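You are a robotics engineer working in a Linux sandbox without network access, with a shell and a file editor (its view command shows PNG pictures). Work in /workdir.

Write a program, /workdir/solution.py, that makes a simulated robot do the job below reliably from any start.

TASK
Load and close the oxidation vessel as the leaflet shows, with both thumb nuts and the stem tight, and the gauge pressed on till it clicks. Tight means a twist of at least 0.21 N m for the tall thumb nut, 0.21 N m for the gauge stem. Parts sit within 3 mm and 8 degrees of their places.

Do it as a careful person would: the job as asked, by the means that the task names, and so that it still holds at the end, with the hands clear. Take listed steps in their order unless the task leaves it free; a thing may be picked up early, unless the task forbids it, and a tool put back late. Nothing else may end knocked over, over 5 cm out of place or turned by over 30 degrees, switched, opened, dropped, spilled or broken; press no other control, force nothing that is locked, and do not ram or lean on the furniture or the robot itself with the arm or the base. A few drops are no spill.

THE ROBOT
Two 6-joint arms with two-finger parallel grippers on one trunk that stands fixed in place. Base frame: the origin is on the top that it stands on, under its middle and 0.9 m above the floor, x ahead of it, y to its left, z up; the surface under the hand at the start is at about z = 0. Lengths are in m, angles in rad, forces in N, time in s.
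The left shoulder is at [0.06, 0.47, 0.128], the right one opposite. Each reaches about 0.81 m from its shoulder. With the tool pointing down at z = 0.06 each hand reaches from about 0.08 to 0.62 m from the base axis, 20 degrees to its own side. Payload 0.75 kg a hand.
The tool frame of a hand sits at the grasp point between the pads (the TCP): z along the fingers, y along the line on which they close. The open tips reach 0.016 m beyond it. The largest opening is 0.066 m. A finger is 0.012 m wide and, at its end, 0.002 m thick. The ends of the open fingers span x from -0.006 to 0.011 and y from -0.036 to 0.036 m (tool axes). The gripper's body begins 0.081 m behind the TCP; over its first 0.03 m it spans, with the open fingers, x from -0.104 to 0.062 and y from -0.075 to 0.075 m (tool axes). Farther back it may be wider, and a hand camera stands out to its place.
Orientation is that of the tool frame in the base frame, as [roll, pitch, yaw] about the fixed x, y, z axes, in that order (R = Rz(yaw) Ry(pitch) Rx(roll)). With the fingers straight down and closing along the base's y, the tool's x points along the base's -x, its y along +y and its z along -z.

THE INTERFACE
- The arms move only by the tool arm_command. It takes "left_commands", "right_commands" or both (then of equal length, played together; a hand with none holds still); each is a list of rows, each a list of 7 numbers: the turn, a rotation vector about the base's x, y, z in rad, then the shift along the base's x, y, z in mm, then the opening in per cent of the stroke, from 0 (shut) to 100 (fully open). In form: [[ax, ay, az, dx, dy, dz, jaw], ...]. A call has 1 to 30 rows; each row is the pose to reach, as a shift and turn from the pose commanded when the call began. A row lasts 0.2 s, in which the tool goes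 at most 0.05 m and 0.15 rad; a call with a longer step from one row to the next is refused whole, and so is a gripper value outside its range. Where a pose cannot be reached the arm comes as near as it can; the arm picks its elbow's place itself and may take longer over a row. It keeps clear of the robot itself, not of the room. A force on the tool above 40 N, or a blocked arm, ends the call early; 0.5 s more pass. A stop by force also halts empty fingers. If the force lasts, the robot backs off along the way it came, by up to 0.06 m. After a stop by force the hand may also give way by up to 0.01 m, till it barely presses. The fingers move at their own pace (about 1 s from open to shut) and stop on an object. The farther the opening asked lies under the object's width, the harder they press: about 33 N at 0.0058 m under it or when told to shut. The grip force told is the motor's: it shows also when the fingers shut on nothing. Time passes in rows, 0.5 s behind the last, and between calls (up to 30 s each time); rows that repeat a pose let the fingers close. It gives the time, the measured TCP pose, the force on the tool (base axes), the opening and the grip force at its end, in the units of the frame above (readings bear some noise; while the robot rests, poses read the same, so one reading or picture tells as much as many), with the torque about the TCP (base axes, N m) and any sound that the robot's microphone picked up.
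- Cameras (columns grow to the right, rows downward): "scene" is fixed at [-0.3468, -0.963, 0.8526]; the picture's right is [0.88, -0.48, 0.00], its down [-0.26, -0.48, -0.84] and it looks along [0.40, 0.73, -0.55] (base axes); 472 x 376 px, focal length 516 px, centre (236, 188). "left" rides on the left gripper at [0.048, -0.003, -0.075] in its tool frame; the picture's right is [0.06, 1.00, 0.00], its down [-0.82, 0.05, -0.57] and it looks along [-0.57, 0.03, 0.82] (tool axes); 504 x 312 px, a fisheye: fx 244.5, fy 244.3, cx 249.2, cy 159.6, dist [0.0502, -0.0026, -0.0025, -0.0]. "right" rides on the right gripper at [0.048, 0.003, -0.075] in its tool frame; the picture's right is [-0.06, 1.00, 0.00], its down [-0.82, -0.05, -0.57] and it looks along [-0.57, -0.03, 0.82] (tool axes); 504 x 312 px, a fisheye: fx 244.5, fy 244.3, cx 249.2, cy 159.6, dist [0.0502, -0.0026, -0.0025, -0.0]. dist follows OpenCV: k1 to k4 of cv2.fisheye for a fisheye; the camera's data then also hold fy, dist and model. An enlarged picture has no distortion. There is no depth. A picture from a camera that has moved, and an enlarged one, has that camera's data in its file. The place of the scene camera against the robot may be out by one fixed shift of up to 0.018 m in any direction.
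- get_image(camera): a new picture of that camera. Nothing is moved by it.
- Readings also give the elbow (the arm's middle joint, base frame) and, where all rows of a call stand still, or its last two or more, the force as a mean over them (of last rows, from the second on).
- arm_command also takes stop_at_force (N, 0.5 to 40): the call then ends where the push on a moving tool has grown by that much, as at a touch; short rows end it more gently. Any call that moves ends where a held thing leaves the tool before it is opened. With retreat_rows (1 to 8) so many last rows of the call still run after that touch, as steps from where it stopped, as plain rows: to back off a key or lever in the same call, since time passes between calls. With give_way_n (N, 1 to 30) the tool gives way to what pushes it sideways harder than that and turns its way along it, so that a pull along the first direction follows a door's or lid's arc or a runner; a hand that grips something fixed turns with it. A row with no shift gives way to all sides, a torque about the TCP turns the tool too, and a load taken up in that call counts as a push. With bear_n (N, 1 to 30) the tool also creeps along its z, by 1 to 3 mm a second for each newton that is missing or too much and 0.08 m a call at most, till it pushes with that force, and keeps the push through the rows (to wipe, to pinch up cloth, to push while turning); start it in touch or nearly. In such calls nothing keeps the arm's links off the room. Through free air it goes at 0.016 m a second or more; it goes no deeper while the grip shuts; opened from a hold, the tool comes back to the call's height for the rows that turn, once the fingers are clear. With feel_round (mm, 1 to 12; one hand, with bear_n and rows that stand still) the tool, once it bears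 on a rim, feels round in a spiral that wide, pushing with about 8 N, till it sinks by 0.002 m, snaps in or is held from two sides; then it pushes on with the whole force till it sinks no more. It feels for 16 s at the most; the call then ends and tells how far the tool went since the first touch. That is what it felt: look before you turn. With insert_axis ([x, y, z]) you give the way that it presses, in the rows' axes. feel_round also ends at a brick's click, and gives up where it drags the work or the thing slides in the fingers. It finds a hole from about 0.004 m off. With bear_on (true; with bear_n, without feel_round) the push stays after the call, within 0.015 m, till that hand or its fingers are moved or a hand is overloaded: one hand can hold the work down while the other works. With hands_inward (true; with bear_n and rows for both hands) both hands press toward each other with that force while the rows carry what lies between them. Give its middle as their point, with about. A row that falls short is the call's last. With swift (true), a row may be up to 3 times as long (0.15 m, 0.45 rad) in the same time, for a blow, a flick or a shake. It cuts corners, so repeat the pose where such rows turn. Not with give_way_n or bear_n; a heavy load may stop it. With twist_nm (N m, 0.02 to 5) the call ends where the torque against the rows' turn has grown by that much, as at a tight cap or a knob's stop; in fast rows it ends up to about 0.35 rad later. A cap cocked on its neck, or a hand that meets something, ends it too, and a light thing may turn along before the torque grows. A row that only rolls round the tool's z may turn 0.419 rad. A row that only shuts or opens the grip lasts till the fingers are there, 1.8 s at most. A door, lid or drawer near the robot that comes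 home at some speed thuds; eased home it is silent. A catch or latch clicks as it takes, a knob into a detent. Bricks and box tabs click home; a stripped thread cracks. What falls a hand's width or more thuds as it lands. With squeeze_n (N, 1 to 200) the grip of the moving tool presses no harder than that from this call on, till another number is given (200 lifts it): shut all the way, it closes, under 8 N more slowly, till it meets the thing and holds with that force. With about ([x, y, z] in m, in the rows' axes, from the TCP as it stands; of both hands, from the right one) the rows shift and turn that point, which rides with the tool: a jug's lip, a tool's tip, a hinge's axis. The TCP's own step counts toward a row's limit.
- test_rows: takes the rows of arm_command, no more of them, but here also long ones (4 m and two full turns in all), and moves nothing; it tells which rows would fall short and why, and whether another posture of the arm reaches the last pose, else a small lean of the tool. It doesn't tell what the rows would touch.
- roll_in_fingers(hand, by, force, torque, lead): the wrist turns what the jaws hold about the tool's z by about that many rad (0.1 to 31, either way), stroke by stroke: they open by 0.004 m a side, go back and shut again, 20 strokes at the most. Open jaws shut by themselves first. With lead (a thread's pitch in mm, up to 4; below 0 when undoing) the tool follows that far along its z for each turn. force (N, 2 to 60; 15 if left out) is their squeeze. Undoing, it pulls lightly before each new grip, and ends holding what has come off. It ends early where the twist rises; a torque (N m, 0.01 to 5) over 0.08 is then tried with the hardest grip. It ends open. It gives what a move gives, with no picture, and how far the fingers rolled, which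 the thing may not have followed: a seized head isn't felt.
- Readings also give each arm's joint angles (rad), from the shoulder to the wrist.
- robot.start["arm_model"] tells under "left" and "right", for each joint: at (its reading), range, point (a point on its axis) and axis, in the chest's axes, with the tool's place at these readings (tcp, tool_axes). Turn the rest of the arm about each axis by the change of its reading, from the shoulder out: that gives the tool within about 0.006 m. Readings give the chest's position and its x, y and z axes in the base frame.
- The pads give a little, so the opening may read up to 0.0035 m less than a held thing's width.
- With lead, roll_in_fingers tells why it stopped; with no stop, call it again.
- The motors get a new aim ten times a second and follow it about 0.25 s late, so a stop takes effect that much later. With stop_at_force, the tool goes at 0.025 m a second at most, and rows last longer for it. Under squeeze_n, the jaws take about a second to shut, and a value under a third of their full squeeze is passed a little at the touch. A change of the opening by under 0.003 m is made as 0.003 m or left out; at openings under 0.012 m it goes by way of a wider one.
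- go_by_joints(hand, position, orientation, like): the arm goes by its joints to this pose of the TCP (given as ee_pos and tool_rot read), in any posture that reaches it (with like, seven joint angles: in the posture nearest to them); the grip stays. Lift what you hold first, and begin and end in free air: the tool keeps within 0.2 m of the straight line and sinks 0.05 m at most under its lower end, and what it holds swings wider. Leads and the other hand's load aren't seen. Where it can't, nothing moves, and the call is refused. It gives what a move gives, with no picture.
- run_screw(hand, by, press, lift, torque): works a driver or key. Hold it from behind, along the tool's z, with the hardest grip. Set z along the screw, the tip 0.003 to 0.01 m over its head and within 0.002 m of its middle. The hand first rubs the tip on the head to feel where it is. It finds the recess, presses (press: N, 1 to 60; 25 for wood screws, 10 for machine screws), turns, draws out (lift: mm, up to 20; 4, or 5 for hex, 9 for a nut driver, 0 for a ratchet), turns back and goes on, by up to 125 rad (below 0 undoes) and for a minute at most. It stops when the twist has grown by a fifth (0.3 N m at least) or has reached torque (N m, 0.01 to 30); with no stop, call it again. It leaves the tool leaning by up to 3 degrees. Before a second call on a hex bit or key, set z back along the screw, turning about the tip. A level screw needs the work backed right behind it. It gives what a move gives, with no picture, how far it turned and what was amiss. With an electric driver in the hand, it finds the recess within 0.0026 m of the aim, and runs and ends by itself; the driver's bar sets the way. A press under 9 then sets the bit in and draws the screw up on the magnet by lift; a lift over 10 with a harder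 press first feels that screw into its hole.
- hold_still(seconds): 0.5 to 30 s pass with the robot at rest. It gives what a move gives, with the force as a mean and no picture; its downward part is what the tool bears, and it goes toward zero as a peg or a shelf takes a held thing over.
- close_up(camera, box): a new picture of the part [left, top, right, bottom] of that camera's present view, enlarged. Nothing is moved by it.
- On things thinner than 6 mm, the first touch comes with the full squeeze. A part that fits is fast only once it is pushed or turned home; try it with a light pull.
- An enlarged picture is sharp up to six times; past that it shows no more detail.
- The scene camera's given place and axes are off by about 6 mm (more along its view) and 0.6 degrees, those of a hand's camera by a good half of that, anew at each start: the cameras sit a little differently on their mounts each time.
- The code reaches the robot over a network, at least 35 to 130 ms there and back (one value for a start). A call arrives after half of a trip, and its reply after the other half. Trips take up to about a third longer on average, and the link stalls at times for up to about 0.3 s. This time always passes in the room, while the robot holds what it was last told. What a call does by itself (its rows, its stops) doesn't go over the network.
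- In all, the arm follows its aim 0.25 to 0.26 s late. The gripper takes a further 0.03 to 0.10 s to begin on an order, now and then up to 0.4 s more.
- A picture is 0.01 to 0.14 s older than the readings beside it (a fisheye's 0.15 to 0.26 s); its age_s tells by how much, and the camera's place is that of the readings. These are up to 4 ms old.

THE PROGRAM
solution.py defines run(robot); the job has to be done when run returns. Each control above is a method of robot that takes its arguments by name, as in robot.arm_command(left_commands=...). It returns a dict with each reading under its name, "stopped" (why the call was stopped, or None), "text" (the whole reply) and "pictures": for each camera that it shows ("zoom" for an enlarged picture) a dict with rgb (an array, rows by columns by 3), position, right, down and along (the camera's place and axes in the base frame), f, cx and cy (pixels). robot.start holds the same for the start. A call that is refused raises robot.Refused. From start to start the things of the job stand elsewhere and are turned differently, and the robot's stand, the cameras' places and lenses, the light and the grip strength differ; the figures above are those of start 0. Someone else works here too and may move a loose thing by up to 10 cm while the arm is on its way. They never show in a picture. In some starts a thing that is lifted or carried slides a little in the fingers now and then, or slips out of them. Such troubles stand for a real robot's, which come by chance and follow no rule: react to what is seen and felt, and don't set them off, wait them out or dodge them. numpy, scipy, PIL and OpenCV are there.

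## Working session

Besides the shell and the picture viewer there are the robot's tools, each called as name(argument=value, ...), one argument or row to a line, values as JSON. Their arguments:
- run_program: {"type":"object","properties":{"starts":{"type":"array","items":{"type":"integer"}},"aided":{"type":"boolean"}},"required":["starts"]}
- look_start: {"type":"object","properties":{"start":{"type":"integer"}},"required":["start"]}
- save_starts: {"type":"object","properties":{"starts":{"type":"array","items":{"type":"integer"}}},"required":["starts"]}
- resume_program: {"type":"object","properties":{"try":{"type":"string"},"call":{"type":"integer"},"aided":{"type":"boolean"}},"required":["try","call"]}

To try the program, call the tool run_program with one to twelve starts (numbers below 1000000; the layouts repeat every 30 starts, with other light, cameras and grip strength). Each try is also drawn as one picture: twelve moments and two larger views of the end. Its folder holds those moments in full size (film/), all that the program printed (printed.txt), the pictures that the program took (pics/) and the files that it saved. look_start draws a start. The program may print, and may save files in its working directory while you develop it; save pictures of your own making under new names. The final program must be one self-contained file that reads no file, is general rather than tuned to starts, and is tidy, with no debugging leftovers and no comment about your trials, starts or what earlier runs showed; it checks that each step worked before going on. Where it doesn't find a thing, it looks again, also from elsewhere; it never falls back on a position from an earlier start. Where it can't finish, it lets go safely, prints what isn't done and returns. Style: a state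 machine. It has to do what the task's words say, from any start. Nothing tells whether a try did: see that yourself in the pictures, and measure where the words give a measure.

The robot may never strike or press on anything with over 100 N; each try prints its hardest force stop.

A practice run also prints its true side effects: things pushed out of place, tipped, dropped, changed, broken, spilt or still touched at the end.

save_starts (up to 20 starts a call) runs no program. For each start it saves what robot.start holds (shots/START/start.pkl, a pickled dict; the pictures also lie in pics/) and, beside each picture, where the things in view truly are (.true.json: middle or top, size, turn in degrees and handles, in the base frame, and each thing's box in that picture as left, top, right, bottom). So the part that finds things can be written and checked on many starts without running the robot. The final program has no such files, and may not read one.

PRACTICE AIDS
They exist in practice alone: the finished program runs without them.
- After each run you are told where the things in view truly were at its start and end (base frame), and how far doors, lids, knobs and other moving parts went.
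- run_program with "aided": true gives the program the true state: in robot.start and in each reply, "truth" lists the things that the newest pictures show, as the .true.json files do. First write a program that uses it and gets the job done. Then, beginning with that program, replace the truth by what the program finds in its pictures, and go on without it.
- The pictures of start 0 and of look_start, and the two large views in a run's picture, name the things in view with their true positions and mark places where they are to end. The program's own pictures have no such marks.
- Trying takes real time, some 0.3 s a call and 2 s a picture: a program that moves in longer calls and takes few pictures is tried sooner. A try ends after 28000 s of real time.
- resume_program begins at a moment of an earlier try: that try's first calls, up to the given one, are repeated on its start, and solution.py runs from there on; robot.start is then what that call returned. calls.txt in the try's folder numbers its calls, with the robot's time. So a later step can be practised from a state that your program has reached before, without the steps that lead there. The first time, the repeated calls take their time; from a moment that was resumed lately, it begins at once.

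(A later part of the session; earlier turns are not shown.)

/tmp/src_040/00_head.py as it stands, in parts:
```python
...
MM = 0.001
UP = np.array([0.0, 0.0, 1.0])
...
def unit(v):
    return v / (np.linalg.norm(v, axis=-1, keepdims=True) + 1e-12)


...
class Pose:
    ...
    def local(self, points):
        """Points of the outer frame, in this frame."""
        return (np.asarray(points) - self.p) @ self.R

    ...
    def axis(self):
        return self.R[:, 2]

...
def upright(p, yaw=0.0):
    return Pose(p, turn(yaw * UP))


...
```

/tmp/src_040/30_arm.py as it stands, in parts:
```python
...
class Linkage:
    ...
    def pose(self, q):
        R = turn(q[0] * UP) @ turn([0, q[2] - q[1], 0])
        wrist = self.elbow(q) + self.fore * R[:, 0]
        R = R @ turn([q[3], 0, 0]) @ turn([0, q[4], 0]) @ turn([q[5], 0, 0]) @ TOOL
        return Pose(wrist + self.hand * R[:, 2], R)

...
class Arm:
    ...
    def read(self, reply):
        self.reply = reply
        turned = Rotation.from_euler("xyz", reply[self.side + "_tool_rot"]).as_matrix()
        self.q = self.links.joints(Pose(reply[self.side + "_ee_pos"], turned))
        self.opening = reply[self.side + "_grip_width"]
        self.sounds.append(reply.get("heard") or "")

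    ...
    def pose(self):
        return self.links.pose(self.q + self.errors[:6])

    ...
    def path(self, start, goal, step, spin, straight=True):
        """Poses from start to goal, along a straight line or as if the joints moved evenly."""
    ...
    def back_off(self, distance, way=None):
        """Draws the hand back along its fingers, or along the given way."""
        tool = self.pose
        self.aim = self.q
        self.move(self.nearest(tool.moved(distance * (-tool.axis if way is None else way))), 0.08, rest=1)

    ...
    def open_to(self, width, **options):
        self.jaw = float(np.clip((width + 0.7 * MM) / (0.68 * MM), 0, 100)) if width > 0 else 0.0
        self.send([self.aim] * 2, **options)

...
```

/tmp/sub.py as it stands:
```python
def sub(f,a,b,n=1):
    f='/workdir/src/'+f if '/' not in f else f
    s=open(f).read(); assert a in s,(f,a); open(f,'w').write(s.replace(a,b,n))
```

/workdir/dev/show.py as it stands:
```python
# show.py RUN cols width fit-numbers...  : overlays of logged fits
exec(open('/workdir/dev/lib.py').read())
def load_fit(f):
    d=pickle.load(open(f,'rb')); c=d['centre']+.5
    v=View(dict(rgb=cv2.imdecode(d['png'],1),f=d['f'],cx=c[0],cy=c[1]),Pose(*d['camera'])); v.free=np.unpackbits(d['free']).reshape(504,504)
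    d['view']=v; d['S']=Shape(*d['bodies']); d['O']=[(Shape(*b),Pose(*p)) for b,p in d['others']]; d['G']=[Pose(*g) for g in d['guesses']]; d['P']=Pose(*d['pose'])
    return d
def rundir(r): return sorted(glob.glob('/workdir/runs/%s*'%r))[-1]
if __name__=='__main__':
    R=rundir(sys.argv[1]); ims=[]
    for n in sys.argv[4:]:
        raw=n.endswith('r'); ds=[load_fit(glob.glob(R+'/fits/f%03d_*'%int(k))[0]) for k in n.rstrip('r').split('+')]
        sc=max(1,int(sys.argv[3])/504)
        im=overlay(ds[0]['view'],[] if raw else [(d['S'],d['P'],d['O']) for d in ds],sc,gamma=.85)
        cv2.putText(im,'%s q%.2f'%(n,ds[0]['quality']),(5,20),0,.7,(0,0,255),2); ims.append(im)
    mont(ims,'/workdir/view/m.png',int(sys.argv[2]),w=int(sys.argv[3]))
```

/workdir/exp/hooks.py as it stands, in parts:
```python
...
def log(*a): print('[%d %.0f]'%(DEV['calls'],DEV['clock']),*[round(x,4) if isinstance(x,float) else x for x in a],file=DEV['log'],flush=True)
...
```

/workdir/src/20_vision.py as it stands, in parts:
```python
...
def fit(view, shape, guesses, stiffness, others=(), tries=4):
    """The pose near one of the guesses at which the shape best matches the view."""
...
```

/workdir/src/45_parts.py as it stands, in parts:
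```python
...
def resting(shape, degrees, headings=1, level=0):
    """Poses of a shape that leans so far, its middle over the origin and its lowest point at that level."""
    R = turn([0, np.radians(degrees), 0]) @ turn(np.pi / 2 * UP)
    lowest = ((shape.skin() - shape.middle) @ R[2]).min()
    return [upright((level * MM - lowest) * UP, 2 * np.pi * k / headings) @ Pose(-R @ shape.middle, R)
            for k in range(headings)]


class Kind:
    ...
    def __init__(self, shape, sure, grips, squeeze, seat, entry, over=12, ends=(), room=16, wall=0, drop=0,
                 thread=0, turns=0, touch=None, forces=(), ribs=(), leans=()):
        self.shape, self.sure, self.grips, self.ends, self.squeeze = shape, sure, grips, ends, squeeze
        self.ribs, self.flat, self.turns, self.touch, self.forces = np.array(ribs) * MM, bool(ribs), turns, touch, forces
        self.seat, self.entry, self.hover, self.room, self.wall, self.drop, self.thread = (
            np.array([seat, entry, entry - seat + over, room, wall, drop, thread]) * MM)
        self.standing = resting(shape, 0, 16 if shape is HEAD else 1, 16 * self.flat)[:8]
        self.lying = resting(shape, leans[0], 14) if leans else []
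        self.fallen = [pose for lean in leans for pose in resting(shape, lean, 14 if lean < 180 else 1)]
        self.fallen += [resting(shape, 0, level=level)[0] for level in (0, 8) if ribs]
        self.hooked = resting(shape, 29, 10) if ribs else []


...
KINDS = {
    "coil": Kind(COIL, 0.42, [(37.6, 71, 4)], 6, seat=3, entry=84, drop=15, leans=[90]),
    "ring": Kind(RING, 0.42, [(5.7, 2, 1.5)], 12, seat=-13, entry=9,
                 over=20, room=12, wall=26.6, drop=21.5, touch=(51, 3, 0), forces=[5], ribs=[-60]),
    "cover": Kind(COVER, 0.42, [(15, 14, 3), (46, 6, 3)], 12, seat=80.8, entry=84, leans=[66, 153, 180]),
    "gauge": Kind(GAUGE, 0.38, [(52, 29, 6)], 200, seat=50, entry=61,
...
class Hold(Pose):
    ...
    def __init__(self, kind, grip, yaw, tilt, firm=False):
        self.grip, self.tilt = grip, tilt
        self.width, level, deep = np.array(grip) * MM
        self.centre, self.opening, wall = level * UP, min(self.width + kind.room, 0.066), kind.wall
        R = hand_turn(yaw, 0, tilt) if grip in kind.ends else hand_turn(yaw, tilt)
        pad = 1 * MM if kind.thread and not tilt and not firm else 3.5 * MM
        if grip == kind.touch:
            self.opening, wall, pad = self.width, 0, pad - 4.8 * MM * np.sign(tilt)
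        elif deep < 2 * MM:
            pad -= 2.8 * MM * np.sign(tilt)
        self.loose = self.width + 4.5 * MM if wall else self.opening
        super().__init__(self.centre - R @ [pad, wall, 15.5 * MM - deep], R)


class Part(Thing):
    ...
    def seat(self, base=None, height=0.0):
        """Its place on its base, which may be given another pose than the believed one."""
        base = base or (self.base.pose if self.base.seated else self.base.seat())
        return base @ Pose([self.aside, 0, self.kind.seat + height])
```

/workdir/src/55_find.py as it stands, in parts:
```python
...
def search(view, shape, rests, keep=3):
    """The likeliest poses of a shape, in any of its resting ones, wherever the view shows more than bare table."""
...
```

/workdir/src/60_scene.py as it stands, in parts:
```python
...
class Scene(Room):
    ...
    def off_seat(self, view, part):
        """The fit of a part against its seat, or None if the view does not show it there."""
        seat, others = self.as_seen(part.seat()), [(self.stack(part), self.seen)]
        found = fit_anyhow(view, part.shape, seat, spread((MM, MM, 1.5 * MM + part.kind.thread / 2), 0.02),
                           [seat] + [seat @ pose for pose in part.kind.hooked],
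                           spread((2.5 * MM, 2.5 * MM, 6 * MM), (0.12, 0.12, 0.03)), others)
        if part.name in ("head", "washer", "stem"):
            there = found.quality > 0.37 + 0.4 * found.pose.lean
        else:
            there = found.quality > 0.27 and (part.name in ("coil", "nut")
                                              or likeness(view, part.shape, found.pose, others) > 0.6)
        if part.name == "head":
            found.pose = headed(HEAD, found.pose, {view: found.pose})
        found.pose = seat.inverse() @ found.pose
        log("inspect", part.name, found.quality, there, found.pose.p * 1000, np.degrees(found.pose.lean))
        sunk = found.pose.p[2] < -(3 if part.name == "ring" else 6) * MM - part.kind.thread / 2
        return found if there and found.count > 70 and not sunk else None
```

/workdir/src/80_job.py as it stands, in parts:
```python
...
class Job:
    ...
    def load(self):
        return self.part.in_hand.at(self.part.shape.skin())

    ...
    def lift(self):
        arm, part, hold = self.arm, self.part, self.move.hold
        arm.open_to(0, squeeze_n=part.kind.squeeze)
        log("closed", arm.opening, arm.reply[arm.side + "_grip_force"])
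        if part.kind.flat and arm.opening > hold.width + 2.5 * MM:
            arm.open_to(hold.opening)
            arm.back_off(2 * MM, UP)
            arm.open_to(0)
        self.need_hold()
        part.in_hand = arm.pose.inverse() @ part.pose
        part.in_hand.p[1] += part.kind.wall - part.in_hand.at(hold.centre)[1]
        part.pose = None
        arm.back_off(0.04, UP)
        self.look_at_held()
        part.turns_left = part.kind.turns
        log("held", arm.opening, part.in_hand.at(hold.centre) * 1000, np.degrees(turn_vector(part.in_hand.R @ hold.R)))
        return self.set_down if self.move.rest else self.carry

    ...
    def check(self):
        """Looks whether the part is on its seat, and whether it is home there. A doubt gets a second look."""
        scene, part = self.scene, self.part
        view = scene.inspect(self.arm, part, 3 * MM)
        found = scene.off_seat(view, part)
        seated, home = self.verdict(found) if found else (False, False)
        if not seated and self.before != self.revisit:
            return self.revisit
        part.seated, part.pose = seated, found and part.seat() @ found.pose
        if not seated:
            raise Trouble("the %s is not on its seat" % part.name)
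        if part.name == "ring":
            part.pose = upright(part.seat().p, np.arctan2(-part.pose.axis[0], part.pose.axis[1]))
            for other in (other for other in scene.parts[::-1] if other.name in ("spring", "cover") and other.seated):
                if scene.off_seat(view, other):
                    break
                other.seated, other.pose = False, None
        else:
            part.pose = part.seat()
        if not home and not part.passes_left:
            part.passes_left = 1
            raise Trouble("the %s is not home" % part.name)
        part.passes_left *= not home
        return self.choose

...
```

```bash
cd /workdir; cat > dev/flat.py <<'EOF'
import re,glob,sys,os,numpy as np
rows=[]
for R in sorted(glob.glob('/workdir/runs/0%s_start*'%sys.argv[1])):
    if not os.path.exists(R+'/log.txt'): continue
    L=open(R+'/log.txt').read()
    for m in re.finditer(r'\[(\d+) \d+\] STATE lift (washer|gasket) (\w+)\n',L):
        pre=L[:m.start()]; pre=pre[pre.rfind('PLAN'):]; post=L[m.end():]; e=re.search(r'STATE plan',post); post=post[:e.start()] if e else post
        g=re.findall(r'grasp depth \[(.*?)\]',pre); h=re.search(r'held (\S+) \[(.*?)\]',post)
        if not h: continue
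        grip=re.search(r'\((.*?)\) tilt (\S+)',pre)
        lo=re.findall(r'lowered \[(.*?)\] wanted (\S+) (\S+)',post)
        print(os.path.basename(R)[1:].replace('_start','/'),m[1],m[2][0],grip[1].split(',')[-1],grip[2],'| miss %.1f (%d) held %.1f |'%(float(g[-1].split()[2]),len(g),float(h[2].split()[2])),' ; '.join('%.1f z%.1f/%.1f l%.0f'%(np.hypot(*map(float,a.split()[:2])),float(a.split()[2]),float(b),float(c)) for a,b,c in lo),'BAD' if 'not on its seat' in post or 'revisit' in post else '')
EOF
python3 dev/flat.py "40";  python3 dev/flat.py "39"; grep -A14 -i "at the end" runs/040_start95/*.txt | grep -i washer | head
```

```text
40/100 285 w  3.5 0 | miss 0.3 (1) held 12.2 | 0.7 z3.2/3.5 l0 
40/100 306 w  3.5 -30 | miss 0.4 (1) held 10.9 | 1.4 z5.7/4.2 l0 BAD
40/100 593 g  3.5 0 | miss 1.0 (1) held 12.1 | 0.4 z6.9/3.5 l1 ; 0.2 z7.1/3.5 l1 ; 0.3 z3.7/3.9 l1 
40/101 273 w  3.5 0 | miss 1.4 (1) held 12.0 | 0.6 z5.5/3.5 l1 BAD
40/101 300 w  3.5 0 | miss 0.5 (1) held 10.4 | 0.1 z5.2/4.9 l0 
40/101 601 g  3.5 0 | miss 1.2 (1) held 13.1 | 0.8 z7.2/3.5 l1 ; 0.3 z3.6/3.5 l13 
40/90 329 w  3.5 0 | miss 1.4 (2) held 12.7 | 0.7 z3.2/3.5 l0 
40/90 358 w  3.5 -15 | miss 1.4 (1) held 11.1 | 0.7 z6.4/3.8 l0 
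40/90 675 g  3.5 0 | miss -0.3 (2) held 11.6 | 1.3 z6.2/3.7 l0 
40/91 258 w  3.5 0 | miss -1.0 (2) held 11.0 | 0.7 z5.5/3.7 l0 
40/91 283 w  3.5 -15 | miss -0.2 (1) held 9.8 | 0.4 z9.0/5.4 l0 ; 0.2 z5.2/5.5 l1 
40/91 557 g  3.5 0 | miss 1.3 (1) held 13.0 | 1.0 z6.2/3.5 l1 
40/92 483 w  3.5 0 | miss 0.6 (1) held 11.7 | 0.6 z2.6/3.5 l0 
40/92 513 w  3.5 -15 | miss 1.3 (1) held 10.5 | 0.2 z6.2/4.6 l0 
40/92 795 g  3.5 0 | miss -0.5 (2) held 11.2 | 0.3 z7.1/4.1 l0 
40/93 203 w  3.5 0 | miss -2.0 (2) held 9.8 | 0.9 z10.1/5.9 l0 ; 1.0 z8.2/6.1 l1 
40/93 241 w  3.5 0 | miss 1.2 (1) held 10.5 | 0.6 z5.8/5.2 l0 
40/93 531 g  3.5 0 | miss 0.6 (1) held 12.4 | 0.3 z2.7/3.5 l1 
40/94 228 w  3.5 -15 | miss 0.6 (1) held 12.0 | 0.4 z4.7/3.9 l0 
40/94 259 w  3.5 -15 | miss -0.1 (1) held 9.6 | 0.8 z6.3/5.1 l0 
40/94 523 g  3.5 -15 | miss 0.8 (1) held 10.8 | 1.9 z7.8/4.2 l7 ; 0.6 z5.3/4.6 l0 
40/95 216 w  3.5 0 | miss -0.2 (1) held 7.4 | 1.4 z9.2/7.8 l0 BAD
40/95 281 w  3.5 0 | miss 0.7 (1) held 12.3 | 0.5 z3.8/3.5 l0 
40/95 560 g  3.5 0 | miss 1.3 (1) held 13.3 | 0.5 z4.7/3.5 l0 
40/96 280 w  3.5 0 | miss 1.0 (1) held 12.8 | 0.8 z4.2/3.5 l0 
40/96 309 w  3.5 15 | miss -0.6 (2) held 10.7 | 0.5 z5.3/4.1 l0 
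40/96 579 g  3.5 0 | miss 0.6 (1) held 12.6 | 0.1 z3.6/3.5 l1 
40/97 270 w  3.5 0 | miss 1.1 (1) held 13.3 | 0.6 z4.2/3.5 l1 
40/97 295 w  3.5 -15 | miss -1.1 (2) held 9.2 | 0.7 z8.3/6.0 l0 
40/97 606 g  3.5 -15 | miss 0.5 (1) held 11.0 | 1.6 z4.5/4.8 l8 
40/98 229 w  3.5 0 | miss 0.9 (1) held 12.0 | 0.7 z6.5/3.5 l10 ; 10.3 z5.7/3.8 l26 BAD
40/98 275 w  1 -15 | miss 0.1 (1) held 9.5 | 1.9 z10.3/8.9 l1 
40/98 298 w  3.5 0 | miss 1.1 (1) held 11.2 | 0.3 z5.3/4.6 l0 
40/98 615 g  3.5 0 | miss 1.0 (1) held 12.3 | 0.8 z4.0/3.5 l0 
40/99 235 w  3.5 -15 | miss -0.3 (2) held 10.2 | 0.4 z8.6/5.5 l0 ; 1.0 z6.8/5.7 l0 
40/99 267 w  3.5 0 | miss 0.6 (1) held 11.5 | 0.8 z4.0/3.6 l0 
40/99 537 g  3.5 0 | miss 0.1 (1) held 11.5 | 0.5 z4.0/3.6 l2 
39/59 360 w  3.5 0 | miss 0.7 (1) held 11.6 | 0.6 z4.4/3.8 l0 
39/59 381 w  3.5 15 | miss 0.2 (1) held 11.1 | 1.4 z8.0/3.5 l0 ; 1.0 z5.9/3.5 l1 
39/59 679 g  3.5 -30 | miss 1.4 (1) held 13.9 | 1.1 z7.4/3.5 l13 ; 1.1 z6.1/3.5 l23 BAD
39/59 711 g  1 15 | miss -1.7 (3) held 11.9 | 1.0 z7.8/5.5 l1 
39/60 258 w  3.5 0 | miss -1.1 (2) held 8.9 | 0.3 z7.5/6.2 l1 
39/60 282 w  3.5 -15 | miss 0.3 (2) held 9.9 | 0.1 z5.7/5.2 l0 
39/60 634 g  3.5 0 | miss -0.2 (1) held 11.1 | 0.2 z3.7/4.1 l0 
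39/63 258 w  3.5 0 | miss 1.3 (1) held 12.6 | 0.8 z4.5/3.5 l0 
39/63 282 w  3.5 0 | miss -0.5 (2) held 7.7 | 0.7 z8.3/7.9 l1 
39/63 577 g  3.5 0 | miss 0.9 (1) held 12.6 | 0.8 z7.7/3.5 l2 ; 0.8 z5.3/3.5 l4 
39/66 254 w  3.5 0 | miss -1.5 (2) held 10.5 | 0.6 z5.7/5.0 l0 
39/66 293 w  3.5 0 | miss -1.2 (2) held 9.1 | 0.3 z6.8/6.3 l0 
39/66 583 g  3.5 0 | miss 0.7 (1) held 12.6 | 0.9 z3.3/3.5 l0 
39/67 312 w  3.5 0 | miss 0.3 (1) held 11.2 | 0.2 z4.5/4.2 l0 
39/67 334 w  3.5 -15 | miss -0.2 (1) held 10.3 | 0.4 z6.0/4.5 l0 
39/67 673 g  3.5 -15 | miss -1.8 (1) held 9.8 | 0.5 z6.7/5.9 l1 
39/68 248 w  3.5 0 | miss 0.6 (1) held 11.5 | 0.3 z4.7/3.7 l0 
39/68 273 w  3.5 0 | miss 0.4 (1) held 10.0 | 0.2 z5.0/5.2 l0 
39/71 297 w  3.5 0 | miss 1.2 (1) held 12.6 | 0.7 z3.6/3.5 l1 
39/71 326 w  3.5 0 | miss -1.3 (2) held 9.1 | 1.0 z8.9/6.2 l0 
39/71 617 g  3.5 0 | miss 0.9 (1) held 11.9 | 1.3 z8.6/3.5 l1 ; 0.3 z6.0/3.5 l15 BAD
39/71 698 g  1 15 | miss -0.8 (2) held 11.9 | 0.3 z7.7/6.9 l0 
39/75 248 w  3.5 0 | miss -0.5 (2) held 10.4 | 0.5 z4.8/4.8 l1 
39/75 271 w  3.5 -15 | miss 1.1 (1) held 12.3 | 1.2 z9.2/3.5 l11 ; 6.3 z5.8/3.5 l5 
39/75 623 g  3.5 -30 | miss 0.8 (1) held 12.5 | 1.4 z5.9/3.5 l2 
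39/80 236 w  3.5 0 | miss 0.8 (1) held 11.9 | 1.0 z4.0/3.5 l14 
39/80 260 w  3.5 15 | miss -0.2 (1) held 10.4 | 0.4 z5.3/4.6 l1 
39/80 509 g  3.5 0 | miss 1.3 (1) held 12.8 | 0.5 z2.7/3.5 l1 
39/84 271 w  3.5 0 | miss 1.2 (1) held 11.2 | 0.5 z3.8/4.3 l16 
39/84 314 w  3.5 -15 | miss 1.1 (1) held 9.5 | 0.5 z6.0/4.7 l0 
39/84 580 g  3.5 0 | miss 1.2 (1) held 12.8 | 0.2 z3.4/3.5 l0 
39/86 217 w  3.5 0 | miss 1.2 (1) held 11.5 | 0.6 z3.8/3.7 l0 
39/86 237 w  3.5 -15 | miss 1.4 (1) held 11.5 | 0.8 z4.9/3.8 l1 
39/86 508 g  3.5 0 | miss 0.5 (1) held 12.7 | 0.8 z4.0/3.5 l1 
```

```bash
cd /workdir; cat > /tmp/e.py <<'EOF'
exec(open('/tmp/sub.py').read())
sub('45_parts.py','''self.hooked = resting(shape, 29, 10) if ribs else []''','''self.hooked = resting(shape, 29, 10) + resting(shape, 43, 14) if ribs else []''')
EOF
python3 /tmp/e.py; cat dev/t_check3.py; export OMP_NUM_THREADS=1 OPENBLAS_NUM_THREADS=1; cat > /tmp/t.py <<'EOF'
__name__='x'
exec(open('/workdir/dev/show.py').read())
import time
for run,ns in (('040_start95',[151,154,157]),('040_start98',[177,180])):
  for n in ns:
    R=rundir(run); d=load_fit(glob.glob(R+'/fits/f%03d_*'%n)[0]); v=d['view']; seat=d['G'][0]
    t=time.time(); f=fit(v,d['S'],[seat]+[seat@p for p in KINDS['washer'].hooked],d['stiffness'],d['O'],tries=8)
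    print(n,'%.2f -> %.2f'%(d['quality'],f.quality),f.count,'lean %.1f'%np.degrees(f.pose.lean),(seat.local(f.pose.p)*1000).round(1),'%.1fs'%(time.time()-t))
EOF
python3 /tmp/t.py; python3 dev/show.py 040_start95 3 400 151r 154r 157r
```

```text
# t_check3.py START STEP : verdicts of off_seat on present and absent parts in the check pictures; prints the wrong ones
exec(open('/workdir/dev/cp.py').read())
exec(open('/workdir/dev/show.py').read().split('\n',2)[2].split("if __name__")[0])
import re
runs=[r for r in sorted(glob.glob('/workdir/runs/0'+(sys.argv[3] if len(sys.argv)>3 else '3[0-39]')+'_start*'))[::-1] if os.path.exists(r+'/log.txt') and '031_start52' not in r]
N=collections.Counter()
for R in runs[int(sys.argv[1])::int(sys.argv[2])]:
    L=open(R+'/log.txt').read()
    for cp in sorted(glob.glob(R+'/cp/*_check_*.pkl')):
        n=int(os.path.basename(cp)[:4]); m=re.search(r'\[%d \d+\] +(f\d+_(mix|VESSEL))'%(n+1),L)
        if not m: continue
        try: job=load_cp(os.path.basename(R),'%04d_check'%n)
        except Exception as e: continue
        d=load_fit(R+'/fits/%s.pkl'%m.group(1)); sc=job.scene; sc.seen=d['P']; v=d['view']; p=job.part; k=sc.parts.index(p)
        for q in sc.parts: q.kind=KINDS[q.name]; q.shape=q.kind.shape
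        def test(q):
            f=sc.off_seat(v,q)
            mid=q.seat().at(q.shape.middle); T=d['truth'].get(NAMES[q.name],[])
            t=min(T,key=lambda t:np.linalg.norm(mid-t['centre'])) if T else None
            off=t and (np.array(t['centre'])-mid)*1000; tilt=t and (min(t['tilt'],180-t['tilt']) if q.kind.flat or q.name in('coil','spring') else t['tilt'])
            c='abs' if not t or np.hypot(*off[:2])>30 or off[2]<-25 else 'sea' if np.hypot(*off[:2])<12 and tilt<6 and abs(off[2])<7 else 'off'
            if not t and q is p: c='?'
            got='abs' if not f else 'sea' if np.hypot(*f.pose.p[:2])<4*MM and f.pose.p[2]<4*MM+q.kind.thread and f.pose.lean<.13 and (q.name!='ring' or f.quality>.65) else 'off'
            N[c,got]+=1
            if c!=got and c!='?': print(os.path.basename(R),m.group(1),q.name,q is p,c,got,t and (off.round().astype(int).tolist(),tilt),f and ('%.2f'%f.quality,f.count,(f.pose.p*1000).round(1).tolist(),round(np.degrees(f.pose.lean))),flush=True)
        test(p)
        p.seated,p.pose=True,p.seat()
        if p.name=='ring' and sc.parts[3].seated: test(sc.parts[3])
        for j in {0:[1,2],1:[2],2:[3,4],3:[4],4:[5],5:[6,7],6:[8],7:[9],10:[11],11:[12]}.get(k,[]):
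            if j<len(sc.parts) and not sc.parts[j].seated: test(sc.parts[j])
print(N)
151 0.63 -> 0.75 156 lean 45.1 [0.7 0.7 6. ] 0.1s
154 0.43 -> 0.63 169 lean 44.9 [0.  0.6 4.9] 0.1s
157 0.49 -> 0.81 185 lean 45.1 [0.3 0.1 5.2] 0.1s
177 0.67 -> 0.68 125 lean 34.1 [-0.5  0.3  4.1] 0.1s
180 0.85 -> 0.85 198 lean 35.1 [ 1.2 -0.   5.6] 0.1s
```

View /workdir/view/m.png

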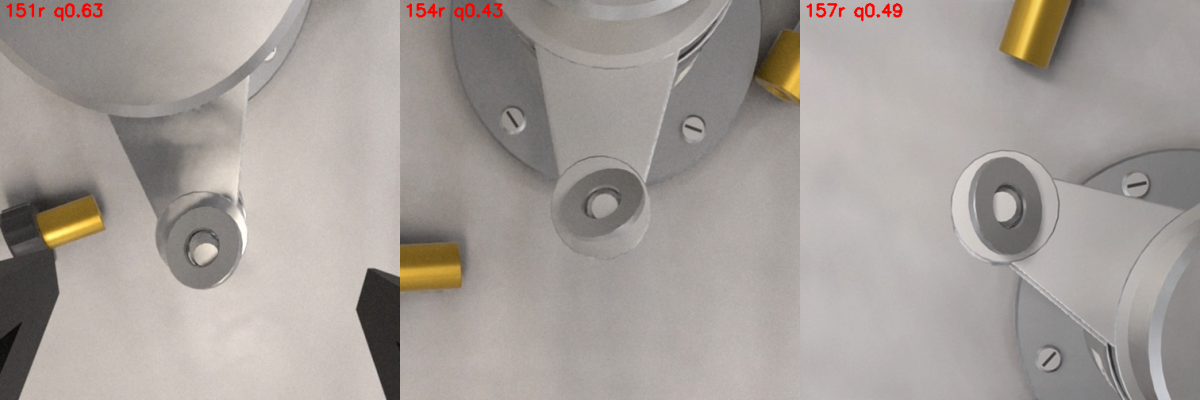

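```bash
cd /workdir; cat > /tmp/e.py <<'EOF'
exec(open('/tmp/sub.py').read())
sub('60_scene.py','''found.quality > 0.37 + 0.4 * found.pose.lean''','''found.quality > 0.37 + 0.4 * min(found.pose.lean, 0.55)''')
sub('80_job.py','''            part.pose = upright(part.seat().p, np.arctan2(-part.pose.axis[0], part.pose.axis[1]))
''','''            low_side = unit(part.pose.axis * [1, 1, 0]) * np.clip(part.pose.lean - 0.3, 0, 0.2) * 0.012
            part.pose = upright(part.seat().p + low_side, np.arctan2(-part.pose.axis[0], part.pose.axis[1]))
''')
EOF
python3 /tmp/e.py; export OMP_NUM_THREADS=1 OPENBLAS_NUM_THREADS=1; (timeout 560 python3 dev/t_check3.py 0 2 "[34][390]" > /tmp/c0.txt 2>&1 &  timeout 560 python3 dev/t_check3.py 1 2 "[34][390]" > /tmp/c1.txt 2>&1; wait); cat /tmp/c0.txt /tmp/c1.txt | cut -c1-220
```

```text
040_start95 f152_mix nut False abs off ([70, 19, -110], 77) ('0.30', 289, [-6.9, -3.5, -4.1], 2)
040_start95 f155_mix nut False abs sea ([70, 19, -110], 77) ('0.28', 314, [2.0, -1.1, -1.8], 1)
040_start101 f170_mix washer True sea off ([2, 1, 0], 0) ('0.59', 147, [-0.2, 0.4, 1.6], 28)
039_start71 f070_mix coil True sea off ([4, 2, 1], 0) ('0.47', 330, [0.3, -4.6, -0.3], 2)
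039_start63 f064_mix coil True sea abs ([-2, 1, 1], 0) None
033_start50 f131_mix ring True sea off ([1, 0, 1], 0) ('0.44', 499, [-0.7, 0.8, -1.3], 0)
033_start50 f172_mix washer True sea abs ([1, 3, 0], 0) None
033_start50 f283_mix gasket True off abs ([-10, 10, 6], 26) None
033_start50 f286_mix gasket True off abs ([-10, 10, 6], 26) None
033_start50 f289_mix gasket True off abs ([-10, 10, 6], 26) None
033_start50 f292_mix gasket True off abs ([-10, 10, 6], 26) None
033_start42 f090_mix ring True sea off ([0, 1, 1], 0) ('0.62', 469, [0.3, 0.4, -0.8], 1)
033_start42 f098_mix ring True sea off ([0, 1, 1], 0) ('0.59', 547, [0.3, -0.1, 1.5], 1)
033_start38 f195_mix washer True sea abs ([-4, -4, 0], 0) None
Counter({('sea', 'sea'): 358, ('abs', 'abs'): 297, ('off', 'off'): 18, ('sea', 'off'): 5, ('off', 'abs'): 4, ('sea', 'abs'): 3, ('abs', 'off'): 1, ('abs', 'sea'): 1})
040_start96 f145_mix spring False off sea ([5, 3, 2], 13) ('0.36', 335, [0.1, -1.0, 1.7], 0)
040_start90 f082_mix coil True sea off ([3, -2, 1], 0) ('0.42', 297, [-6.2, 2.3, -1.2], 2)
040_start90 f082_mix cover False abs sea ([206, 269, -100], 0) ('0.41', 659, [2.7, -1.8, -3.7], 1)
040_start100 f197_mix washer True sea abs ([0, 0, 0], 0) None
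039_start75 f199_mix washer True off abs ([-3, -2, 6], 39) None
033_start51 f308_mix washer True off abs ([-5, -18, -12], 1) None
Counter({('sea', 'sea'): 319, ('abs', 'abs'): 273, ('off', 'off'): 24, ('off', 'abs'): 2, ('off', 'sea'): 1, ('sea', 'off'): 1, ('abs', 'sea'): 1, ('sea', 'abs'): 1})
```

```bash
cd /workdir; for p in liner coil cover spring ring head washer nut gasket stem gauge; do echo -n "$p: "; cat runs/039_start*/log.txt runs/040_start*/log.txt | grep -E "inspect $p " | awk '{print $5}' | sort -n | awk '{a[NR]=$1} END {printf "n=%d  ", NR; for(i=1;i<=6;i++) printf "%.2f ", a[i]; printf " med %.2f\n", a[int(NR/2)]}'; done; export OMP_NUM_THREADS=1 OPENBLAS_NUM_THREADS=1; python3 dev/show.py 040_start90 3 400 82r 82 84; cp view/m.png /tmp/a.png;  python3 dev/show.py 040_start101 3 400 170r 171 172; cp view/m.png /tmp/b.png; python3 dev/show.py 040_start96 3 400 145r 145 146; python3 -c "
import cv2,numpy as np
cv2.imwrite('/workdir/view/m.png',np.vstack([cv2.imread(f) for f in ('/tmp/a.png','/tmp/b.png','/workdir/view/m.png')]))"
```

```text
liner: n=24  0.40 0.40 0.41 0.41 0.42 0.42  med 0.46
coil: n=31  0.03 0.05 0.08 0.39 0.41 0.42  med 0.47
cover: n=47  0.46 0.49 0.52 0.58 0.59 0.60  med 0.63
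spring: n=69  0.36 0.39 0.40 0.41 0.42 0.43  med 0.53
ring: n=46  0.36 0.37 0.46 0.47 0.52 0.52  med 0.75
head: n=23  0.58 0.59 0.61 0.61 0.62 0.63  med 0.71
washer: n=52  0.27 0.43 0.43 0.45 0.46 0.47  med 0.62
nut: n=138  0.32 0.33 0.34 0.36 0.36 0.36  med 0.42
gasket: n=26  0.24 0.41 0.48 0.69 0.73 0.76  med 0.82
stem: n=69  0.48 0.49 0.50 0.50 0.51 0.51  med 0.56
gauge: n=43  0.65 0.65 0.66 0.68 0.69 0.69  med 0.78
```

View /workdir/view/m.png

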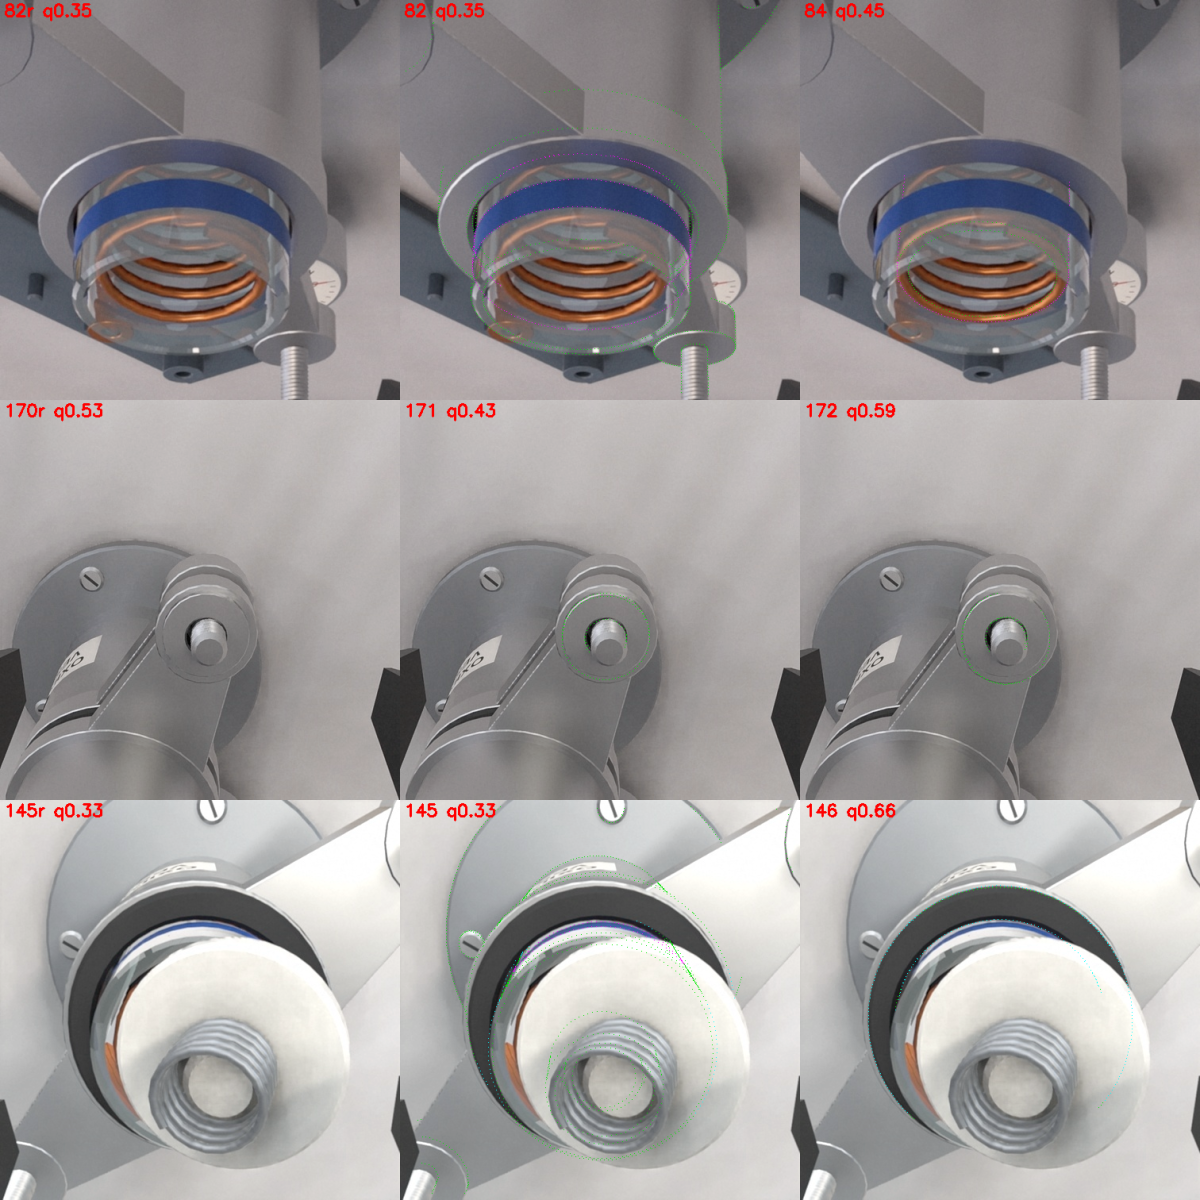

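```bash
cd /workdir; n=$(grep -m1 "STATE insert ring" runs/040_start96/log.txt | sed 's/\[\([0-9]*\) .*/\1/'); W=200 dev/lg 040_start96 $n $((n+26)) "approach" | head -70; ls runs/040_start96; cat > /tmp/t.py <<'EOF'
import pickle,glob
for n in list(range(130,190)):
    f=glob.glob('/workdir/runs/040_start96/fits/f%03d_*'%n)
    if not f: continue
    d=pickle.load(open(f[0],'rb')); T=d['truth']
    s=[(k[:12],t['centre'],t['tilt']) for k in ('white liner cover','hold-down spring','black seal ring') for t in T.get(k,[])]
    if s and d['shape']=='mix': print(n,d['state'],s)
EOF
python3 /tmp/t.py
```

```text
[205 399] f130_RING q 0.62 n 366 p [336.2 -30. 110.9] d [-0. 0. -0.] lean 0.2
[205 399] f131_RING q 0.62 n 366 p [336.2 -29.9 110.9] d [-0. 0. -0.] lean 0.2
[205 399] f132_mix q 0.54 n 818 p [336.3 -30. -1.4] d [0.1 -0. -0.4] lean 0.1
[205 399] miss [0.31 -0.2 2.54] [-0.11 0.2 -0. ]
[205 399] STATE insert ring left
[207 401] f133_RING q 0.63 n 366 p [336. -29.9 111.2] d [-0. -0. -0.] lean 0.2
[207 401] f134_RING q 0.63 n 365 p [336. -29.9 111.2] d [-0. -0. -0.] lean 0.2
[207 401] f135_mix q 0.53 n 802 p [336.2 -29.9 -1.1] d [-0. 0.1 0.2] lean 0.2
[207 401] lowered [-0.42 0.12 24.54] wanted 23.9721 0.2215 [5.1, -6.9, 1.1]
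[207 401] TRUTH insert ring [([0.34, -0.029, 0.115], 0, 0.113, 110.0)]
[207 401] STATE release ring left
[210 406] STATE check ring left
[211 406] f136_mix q 0.42 n 1562 p [336.2 -29.9 -0.8] d [-0.6 -0.1 0.4] lean 0.4
[211 406] f137_RING q 0.35 n 368 p [334.5 -31.2 89.7] d [-1.1 -1.1 2.6] lean 0.3
[211 406] f138_RING q 0.76 n 456 p [334.9 -30.7 99.3] d [-0.3 -0.2 -1.2] lean 18.6
[211 406] inspect ring 0.7599 True [-0.59 0.58 12.25] 18.9528
[211 406] f139_SPRING q 0.59 n 284 p [334.7 -29.9 108.3] d [-0.8 0.3 -0.7] lean 0.4
[211 406] f140_SPRING q 0.60 n 279 p [334.5 -30. 107.3] d [-1. -0.1 -1.8] lean 2.8
[211 406] inspect spring 0.5908 True [0.22 0.78 -0.68] 0.4717
[211 406] TROUBLE check the ring is not home [([0.339, -0.03, 0.103], 19, 0.088, 111.0)]
[211 406] STATE recover ring left
[211 406] STATE plan ring left
[212 412] PLAN 0.77 right (51, 3, 0) tilt 0 [0.97 0.77 0.88 0.08 1.47 1.68] None
[212 412] STATE reach ring right
[215 419] f141_mix q 0.36 n 1596 p [337.3 -30.2 -1.2] d [1.3 0.1 -1.2] lean 0.3
[217 422] f142_mix q 0.37 n 1495 p [337.6 -29.9 -0.5] d [0.3 0.2 0.8] lean 0.4
[217 422] grasp miss [-0.44 0.26 29.97] 0.0295
[219 425] f143_mix q 0.31 n 1203 p [337.3 -28.2 -0.3] d [-0.3 2. 0.2] lean 0.3
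[219 425] grasp depth [1.23 1.45 2.09]
[221 426] f144_mix q 0.43 n 1293 p [337.5 -29.7 0.8] d [0.1 -0.7 1.1] lean 0.8
[221 426] grasp depth [0.94 1.21 0.4 ]
[221 426] TRUTH reach ring [([0.34, -0.029, 0.09], 0, 0.088, 112.0)]
[221 426] STATE press ring right
[222 430] PRESS 5 [-0.7, 0.6, 8.1] [340.89 -31.99 107.87] [([0.34, -0.029, 0.09], 0, 0.088, 112.0)]
[224 432] STATE check ring right
[225 432] f145_mix q 0.33 n 1520 p [337.4 -30.5 -2.5] d [0.1 -0.8 -3.4] lean 1.0
[225 432] f146_RING q 0.66 n 356 p [338. -29.4 87.4] d [0. -0.2 2.1] lean 0.3
[225 432] inspect ring 0.658 True [-0.22 -0. 2.11] 0.7387
[225 432] f147_SPRING q 0.36 n 335 p [339.1 -28.7 108.9] d [0.9 0.2 1.6] lean 0.8
[225 432] f148_SPRING q 0.44 n 230 p [340.5 -30. 104.7] d [2.1 -1.2 -2.6] lean 1.4
[225 432] inspect spring 0.3647 True [0.14 -0.96 1.6 ] 0.3207
[225 432] TRUTH check ring [([0.34, -0.029, 0.09], 0, 0.088, 112.0)]
[225 432] STATE plan head right
[225 432] PLAN 0.76 right (56, 26, 10) tilt 0 [0.64 1.05 1.62 0.1 1.02 2.07] None
[225 432] STATE reach head right
[228 438] f149_HEAD q 0.59 n 571 p [376.1 -210.8 -0.5] d [1.2 0.7 -1.1] lean 0.4
[228 438] f150_HEAD q 0.60 n 570 p [376.1 -210.7 -0.6] d [1.2 0.7 -1.2] lean 0.4
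[228 438] f151_HEAD q 0.60 n 570 p [376.1 -210.8 -0.4] d [-0. -0. 0.] lean 0.4
[231 445] f152_HEAD q 0.56 n 709 p [376.1 -210.5 -0.7] d [0. 0.2 -0.3] lean 0.4
[231 445] f153_HEAD q 0.56 n 709 p [376.1 -210.5 -0.7] d [0. 0.2 -0.3] lean 0.4
[231 445] grasp miss [-0.42 -0.02 41.77] 0.0408
calls.txt
cp
film
film.png
fits
log.txt
pics
printed.txt
solution.py
132 align [('white liner ', [0.338, -0.03, 0.11], 0), ('hold-down sp', [0.338, -0.03, 0.118], 0), ('black seal r', [0.34, -0.029, 0.115], 0)]
135 insert [('white liner ', [0.338, -0.03, 0.11], 0), ('hold-down sp', [0.338, -0.03, 0.118], 0), ('black seal r', [0.34, -0.029, 0.115], 0)]
136 check [('white liner ', [0.339, -0.03, 0.11], 0), ('hold-down sp', [0.338, -0.03, 0.118], 0), ('black seal r', [0.339, -0.03, 0.103], 19)]
141 reach [('white liner ', [0.339, -0.03, 0.11], 0), ('hold-down sp', [0.338, -0.03, 0.118], 0), ('black seal r', [0.339, -0.03, 0.103], 19)]
142 reach [('white liner ', [0.339, -0.03, 0.11], 0), ('hold-down sp', [0.338, -0.03, 0.118], 0), ('black seal r', [0.339, -0.03, 0.103], 19)]
143 reach [('white liner ', [0.34, -0.028, 0.11], 0), ('hold-down sp', [0.34, -0.028, 0.118], 0), ('black seal r', [0.34, -0.029, 0.09], 0)]
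144 reach [('white liner ', [0.34, -0.028, 0.11], 0), ('hold-down sp', [0.34, -0.028, 0.118], 0), ('black seal r', [0.34, -0.029, 0.09], 0)]
145 check [('white liner ', [0.343, -0.025, 0.111], 13), ('hold-down sp', [0.341, -0.027, 0.119], 13), ('black seal r', [0.34, -0.029, 0.09], 0)]
160 align [('white liner ', [0.343, -0.025, 0.111], 13), ('hold-down sp', [0.341, -0.027, 0.119], 13), ('black seal r', [0.34, -0.029, 0.09], 0)]
163 align [('white liner ', [0.343, -0.025, 0.111], 11), ('hold-down sp', [0.341, -0.027, 0.119], 11), ('black seal r', [0.34, -0.029, 0.09], 0)]
166 align [('white liner ', [0.343, -0.026, 0.111], 10), ('hold-down sp', [0.341, -0.028, 0.119], 10), ('black seal r', [0.34, -0.029, 0.09], 0)]
168 align [('white liner ', [0.343, -0.026, 0.111], 10), ('hold-down sp', [0.341, -0.028, 0.119], 10), ('black seal r', [0.34, -0.029, 0.09], 0)]
170 align [('white liner ', [0.343, -0.027, 0.112], 1), ('hold-down sp', [0.342, -0.028, 0.121], 1), ('black seal r', [0.34, -0.029, 0.09], 0)]
172 insert [('white liner ', [0.344, -0.026, 0.114], 6), ('hold-down sp', [0.344, -0.026, 0.123], 6), ('black seal r', [0.34, -0.029, 0.09], 0)]
174 align [('white liner ', [0.34, -0.029, 0.11], 0), ('hold-down sp', [0.34, -0.029, 0.118], 0), ('black seal r', [0.34, -0.029, 0.09], 0)]
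176 align [('white liner ', [0.34, -0.029, 0.11], 0), ('hold-down sp', [0.34, -0.029, 0.118], 0), ('black seal r', [0.34, -0.029, 0.09], 0)]
178 align [('white liner ', [0.34, -0.029, 0.11], 0), ('hold-down sp', [0.34, -0.029, 0.118], 0), ('black seal r', [0.34, -0.029, 0.09], 0)]
180 align [('white liner ', [0.34, -0.029, 0.11], 0), ('hold-down sp', [0.34, -0.029, 0.118], 0), ('black seal r', [0.34, -0.029, 0.09], 0)]
182 insert [('white liner ', [0.34, -0.029, 0.11], 0), ('hold-down sp', [0.339, -0.03, 0.118], 0), ('black seal r', [0.34, -0.029, 0.09], 0)]
184 insert [('white liner ', [0.34, -0.029, 0.11], 0), ('hold-down sp', [0.339, -0.03, 0.118], 0), ('black seal r', [0.34, -0.029, 0.09], 0)]
185 check [('white liner ', [0.34, -0.029, 0.11], 0), ('hold-down sp', [0.339, -0.03, 0.118], 0), ('black seal r', [0.34, -0.029, 0.09], 0)]
```

```bash
cd /workdir; cat > /tmp/e.py <<'EOF'
exec(open('/tmp/sub.py').read())
sub('80_job.py','''        arm.back_off(0.04, UP)
        arm.open_to(0.066)
        part.passes_left = 0
''','''        arm.back_off(0.007, UP)
        arm.open_to(0.066)
        arm.back_off(0.033, UP)
        part.passes_left = 0
''')
sub('45_parts.py','''        self.centre, self.opening, wall = level * UP, min(self.width + kind.room, 0.066), kind.wall
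''','''        self.centre, wall = level * UP, kind.wall
        self.opening = self.loose = min(self.width + kind.room, 0.066)
''')
sub('45_parts.py','''        self.loose = self.width + 4.5 * MM if wall else self.opening
''','''        if wall:
            self.loose = self.width + 4.5 * MM
''')
EOF
python3 /tmp/e.py; grep -n "TROUBLE" runs/040_start*/log.txt | grep -v -E "ring is not home|does not go in" | sed 's/runs.040_start//; s/log.txt:[0-9]*://' | cut -c1-170
```

```text
100/[62 167] TROUBLE reach the liner is not where it was [([0.503, 0.228, 0.042], 0, 0.0, 157.0)]
100/[122 286] TROUBLE lift the coil is not in the hand [([0.385, 0.067, 0.037], 0, 0.0, 57.0)]
101/[89 199] TROUBLE lift the coil is not in the hand [([0.456, 0.077, 0.019], 90, -0.004, -41.0)]
90/[95 215] TROUBLE lift the coil is not seen in the hand [([0.306, 0.176, 0.022], 88, -0.001, -175.0)]
90/[97 221] TROUBLE align the coil is not in the hand [([0.305, 0.17, 0.019], 90, -0.003, 174.0)]
90/[103 228] TROUBLE check the coil is not on its seat [([0.305, 0.17, 0.019], 90, -0.003, 174.0)]
90/[251 502] TROUBLE carry the left arm was stopped: stopped in row 7 (left hand): the held thing left the tool; the commanded pose is now the measured one [([0.081, 0.21
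90/[788 1526] TROUBLE reach the fingers do not get round the stem [([0.24, -0.031, 0.165], 0, 0.134, -170.0)]
91/[211 420] TROUBLE carry the right arm was stopped: stopped in row 5 (right hand): the held thing left the tool; the commanded pose is now the measured one [([0.268, -0
92/[97 228] TROUBLE reach the coil is not where it was [([0.416, 0.06, 0.037], 0, 0.0, 89.0)]
92/[945 1875] TROUBLE tighten the stem is not in the hand [([0.29, 0.019, 0.164], 0, 0.134, -41.0)]
93/[651 1255] TROUBLE tighten the stem is not in the hand [([0.34, -0.031, 0.164], 0, 0.134, -160.0)]
95/[232 438] TROUBLE check the washer is not on its seat [([0.156, 0.034, 0.017], 0, 0.016, -105.0), ([0.341, 0.031, 0.108], 44, 0.097, -6.0)]
96/[610 1119] TROUBLE set_down the left arm was stopped: stopped in row 5 (left hand): the held thing left the tool; the commanded pose is now the measured one [([0.389, 
98/[266 502] TROUBLE check the washer is not on its seat [([0.34, 0.032, 0.107], 35, 0.1, -179.0), ([0.133, 0.079, 0.017], 0, 0.016, -107.0)]
98/[446 860] TROUBLE carry the right arm was stopped: stopped in row 5 (right hand): the held thing left the tool; the commanded pose is now the measured one [([0.286, -0
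99/[586 1092] TROUBLE carry the left arm was stopped: stopped in row 1 (left hand): the held thing left the tool; the commanded pose is now the measured one [([0.214, 0.1
```

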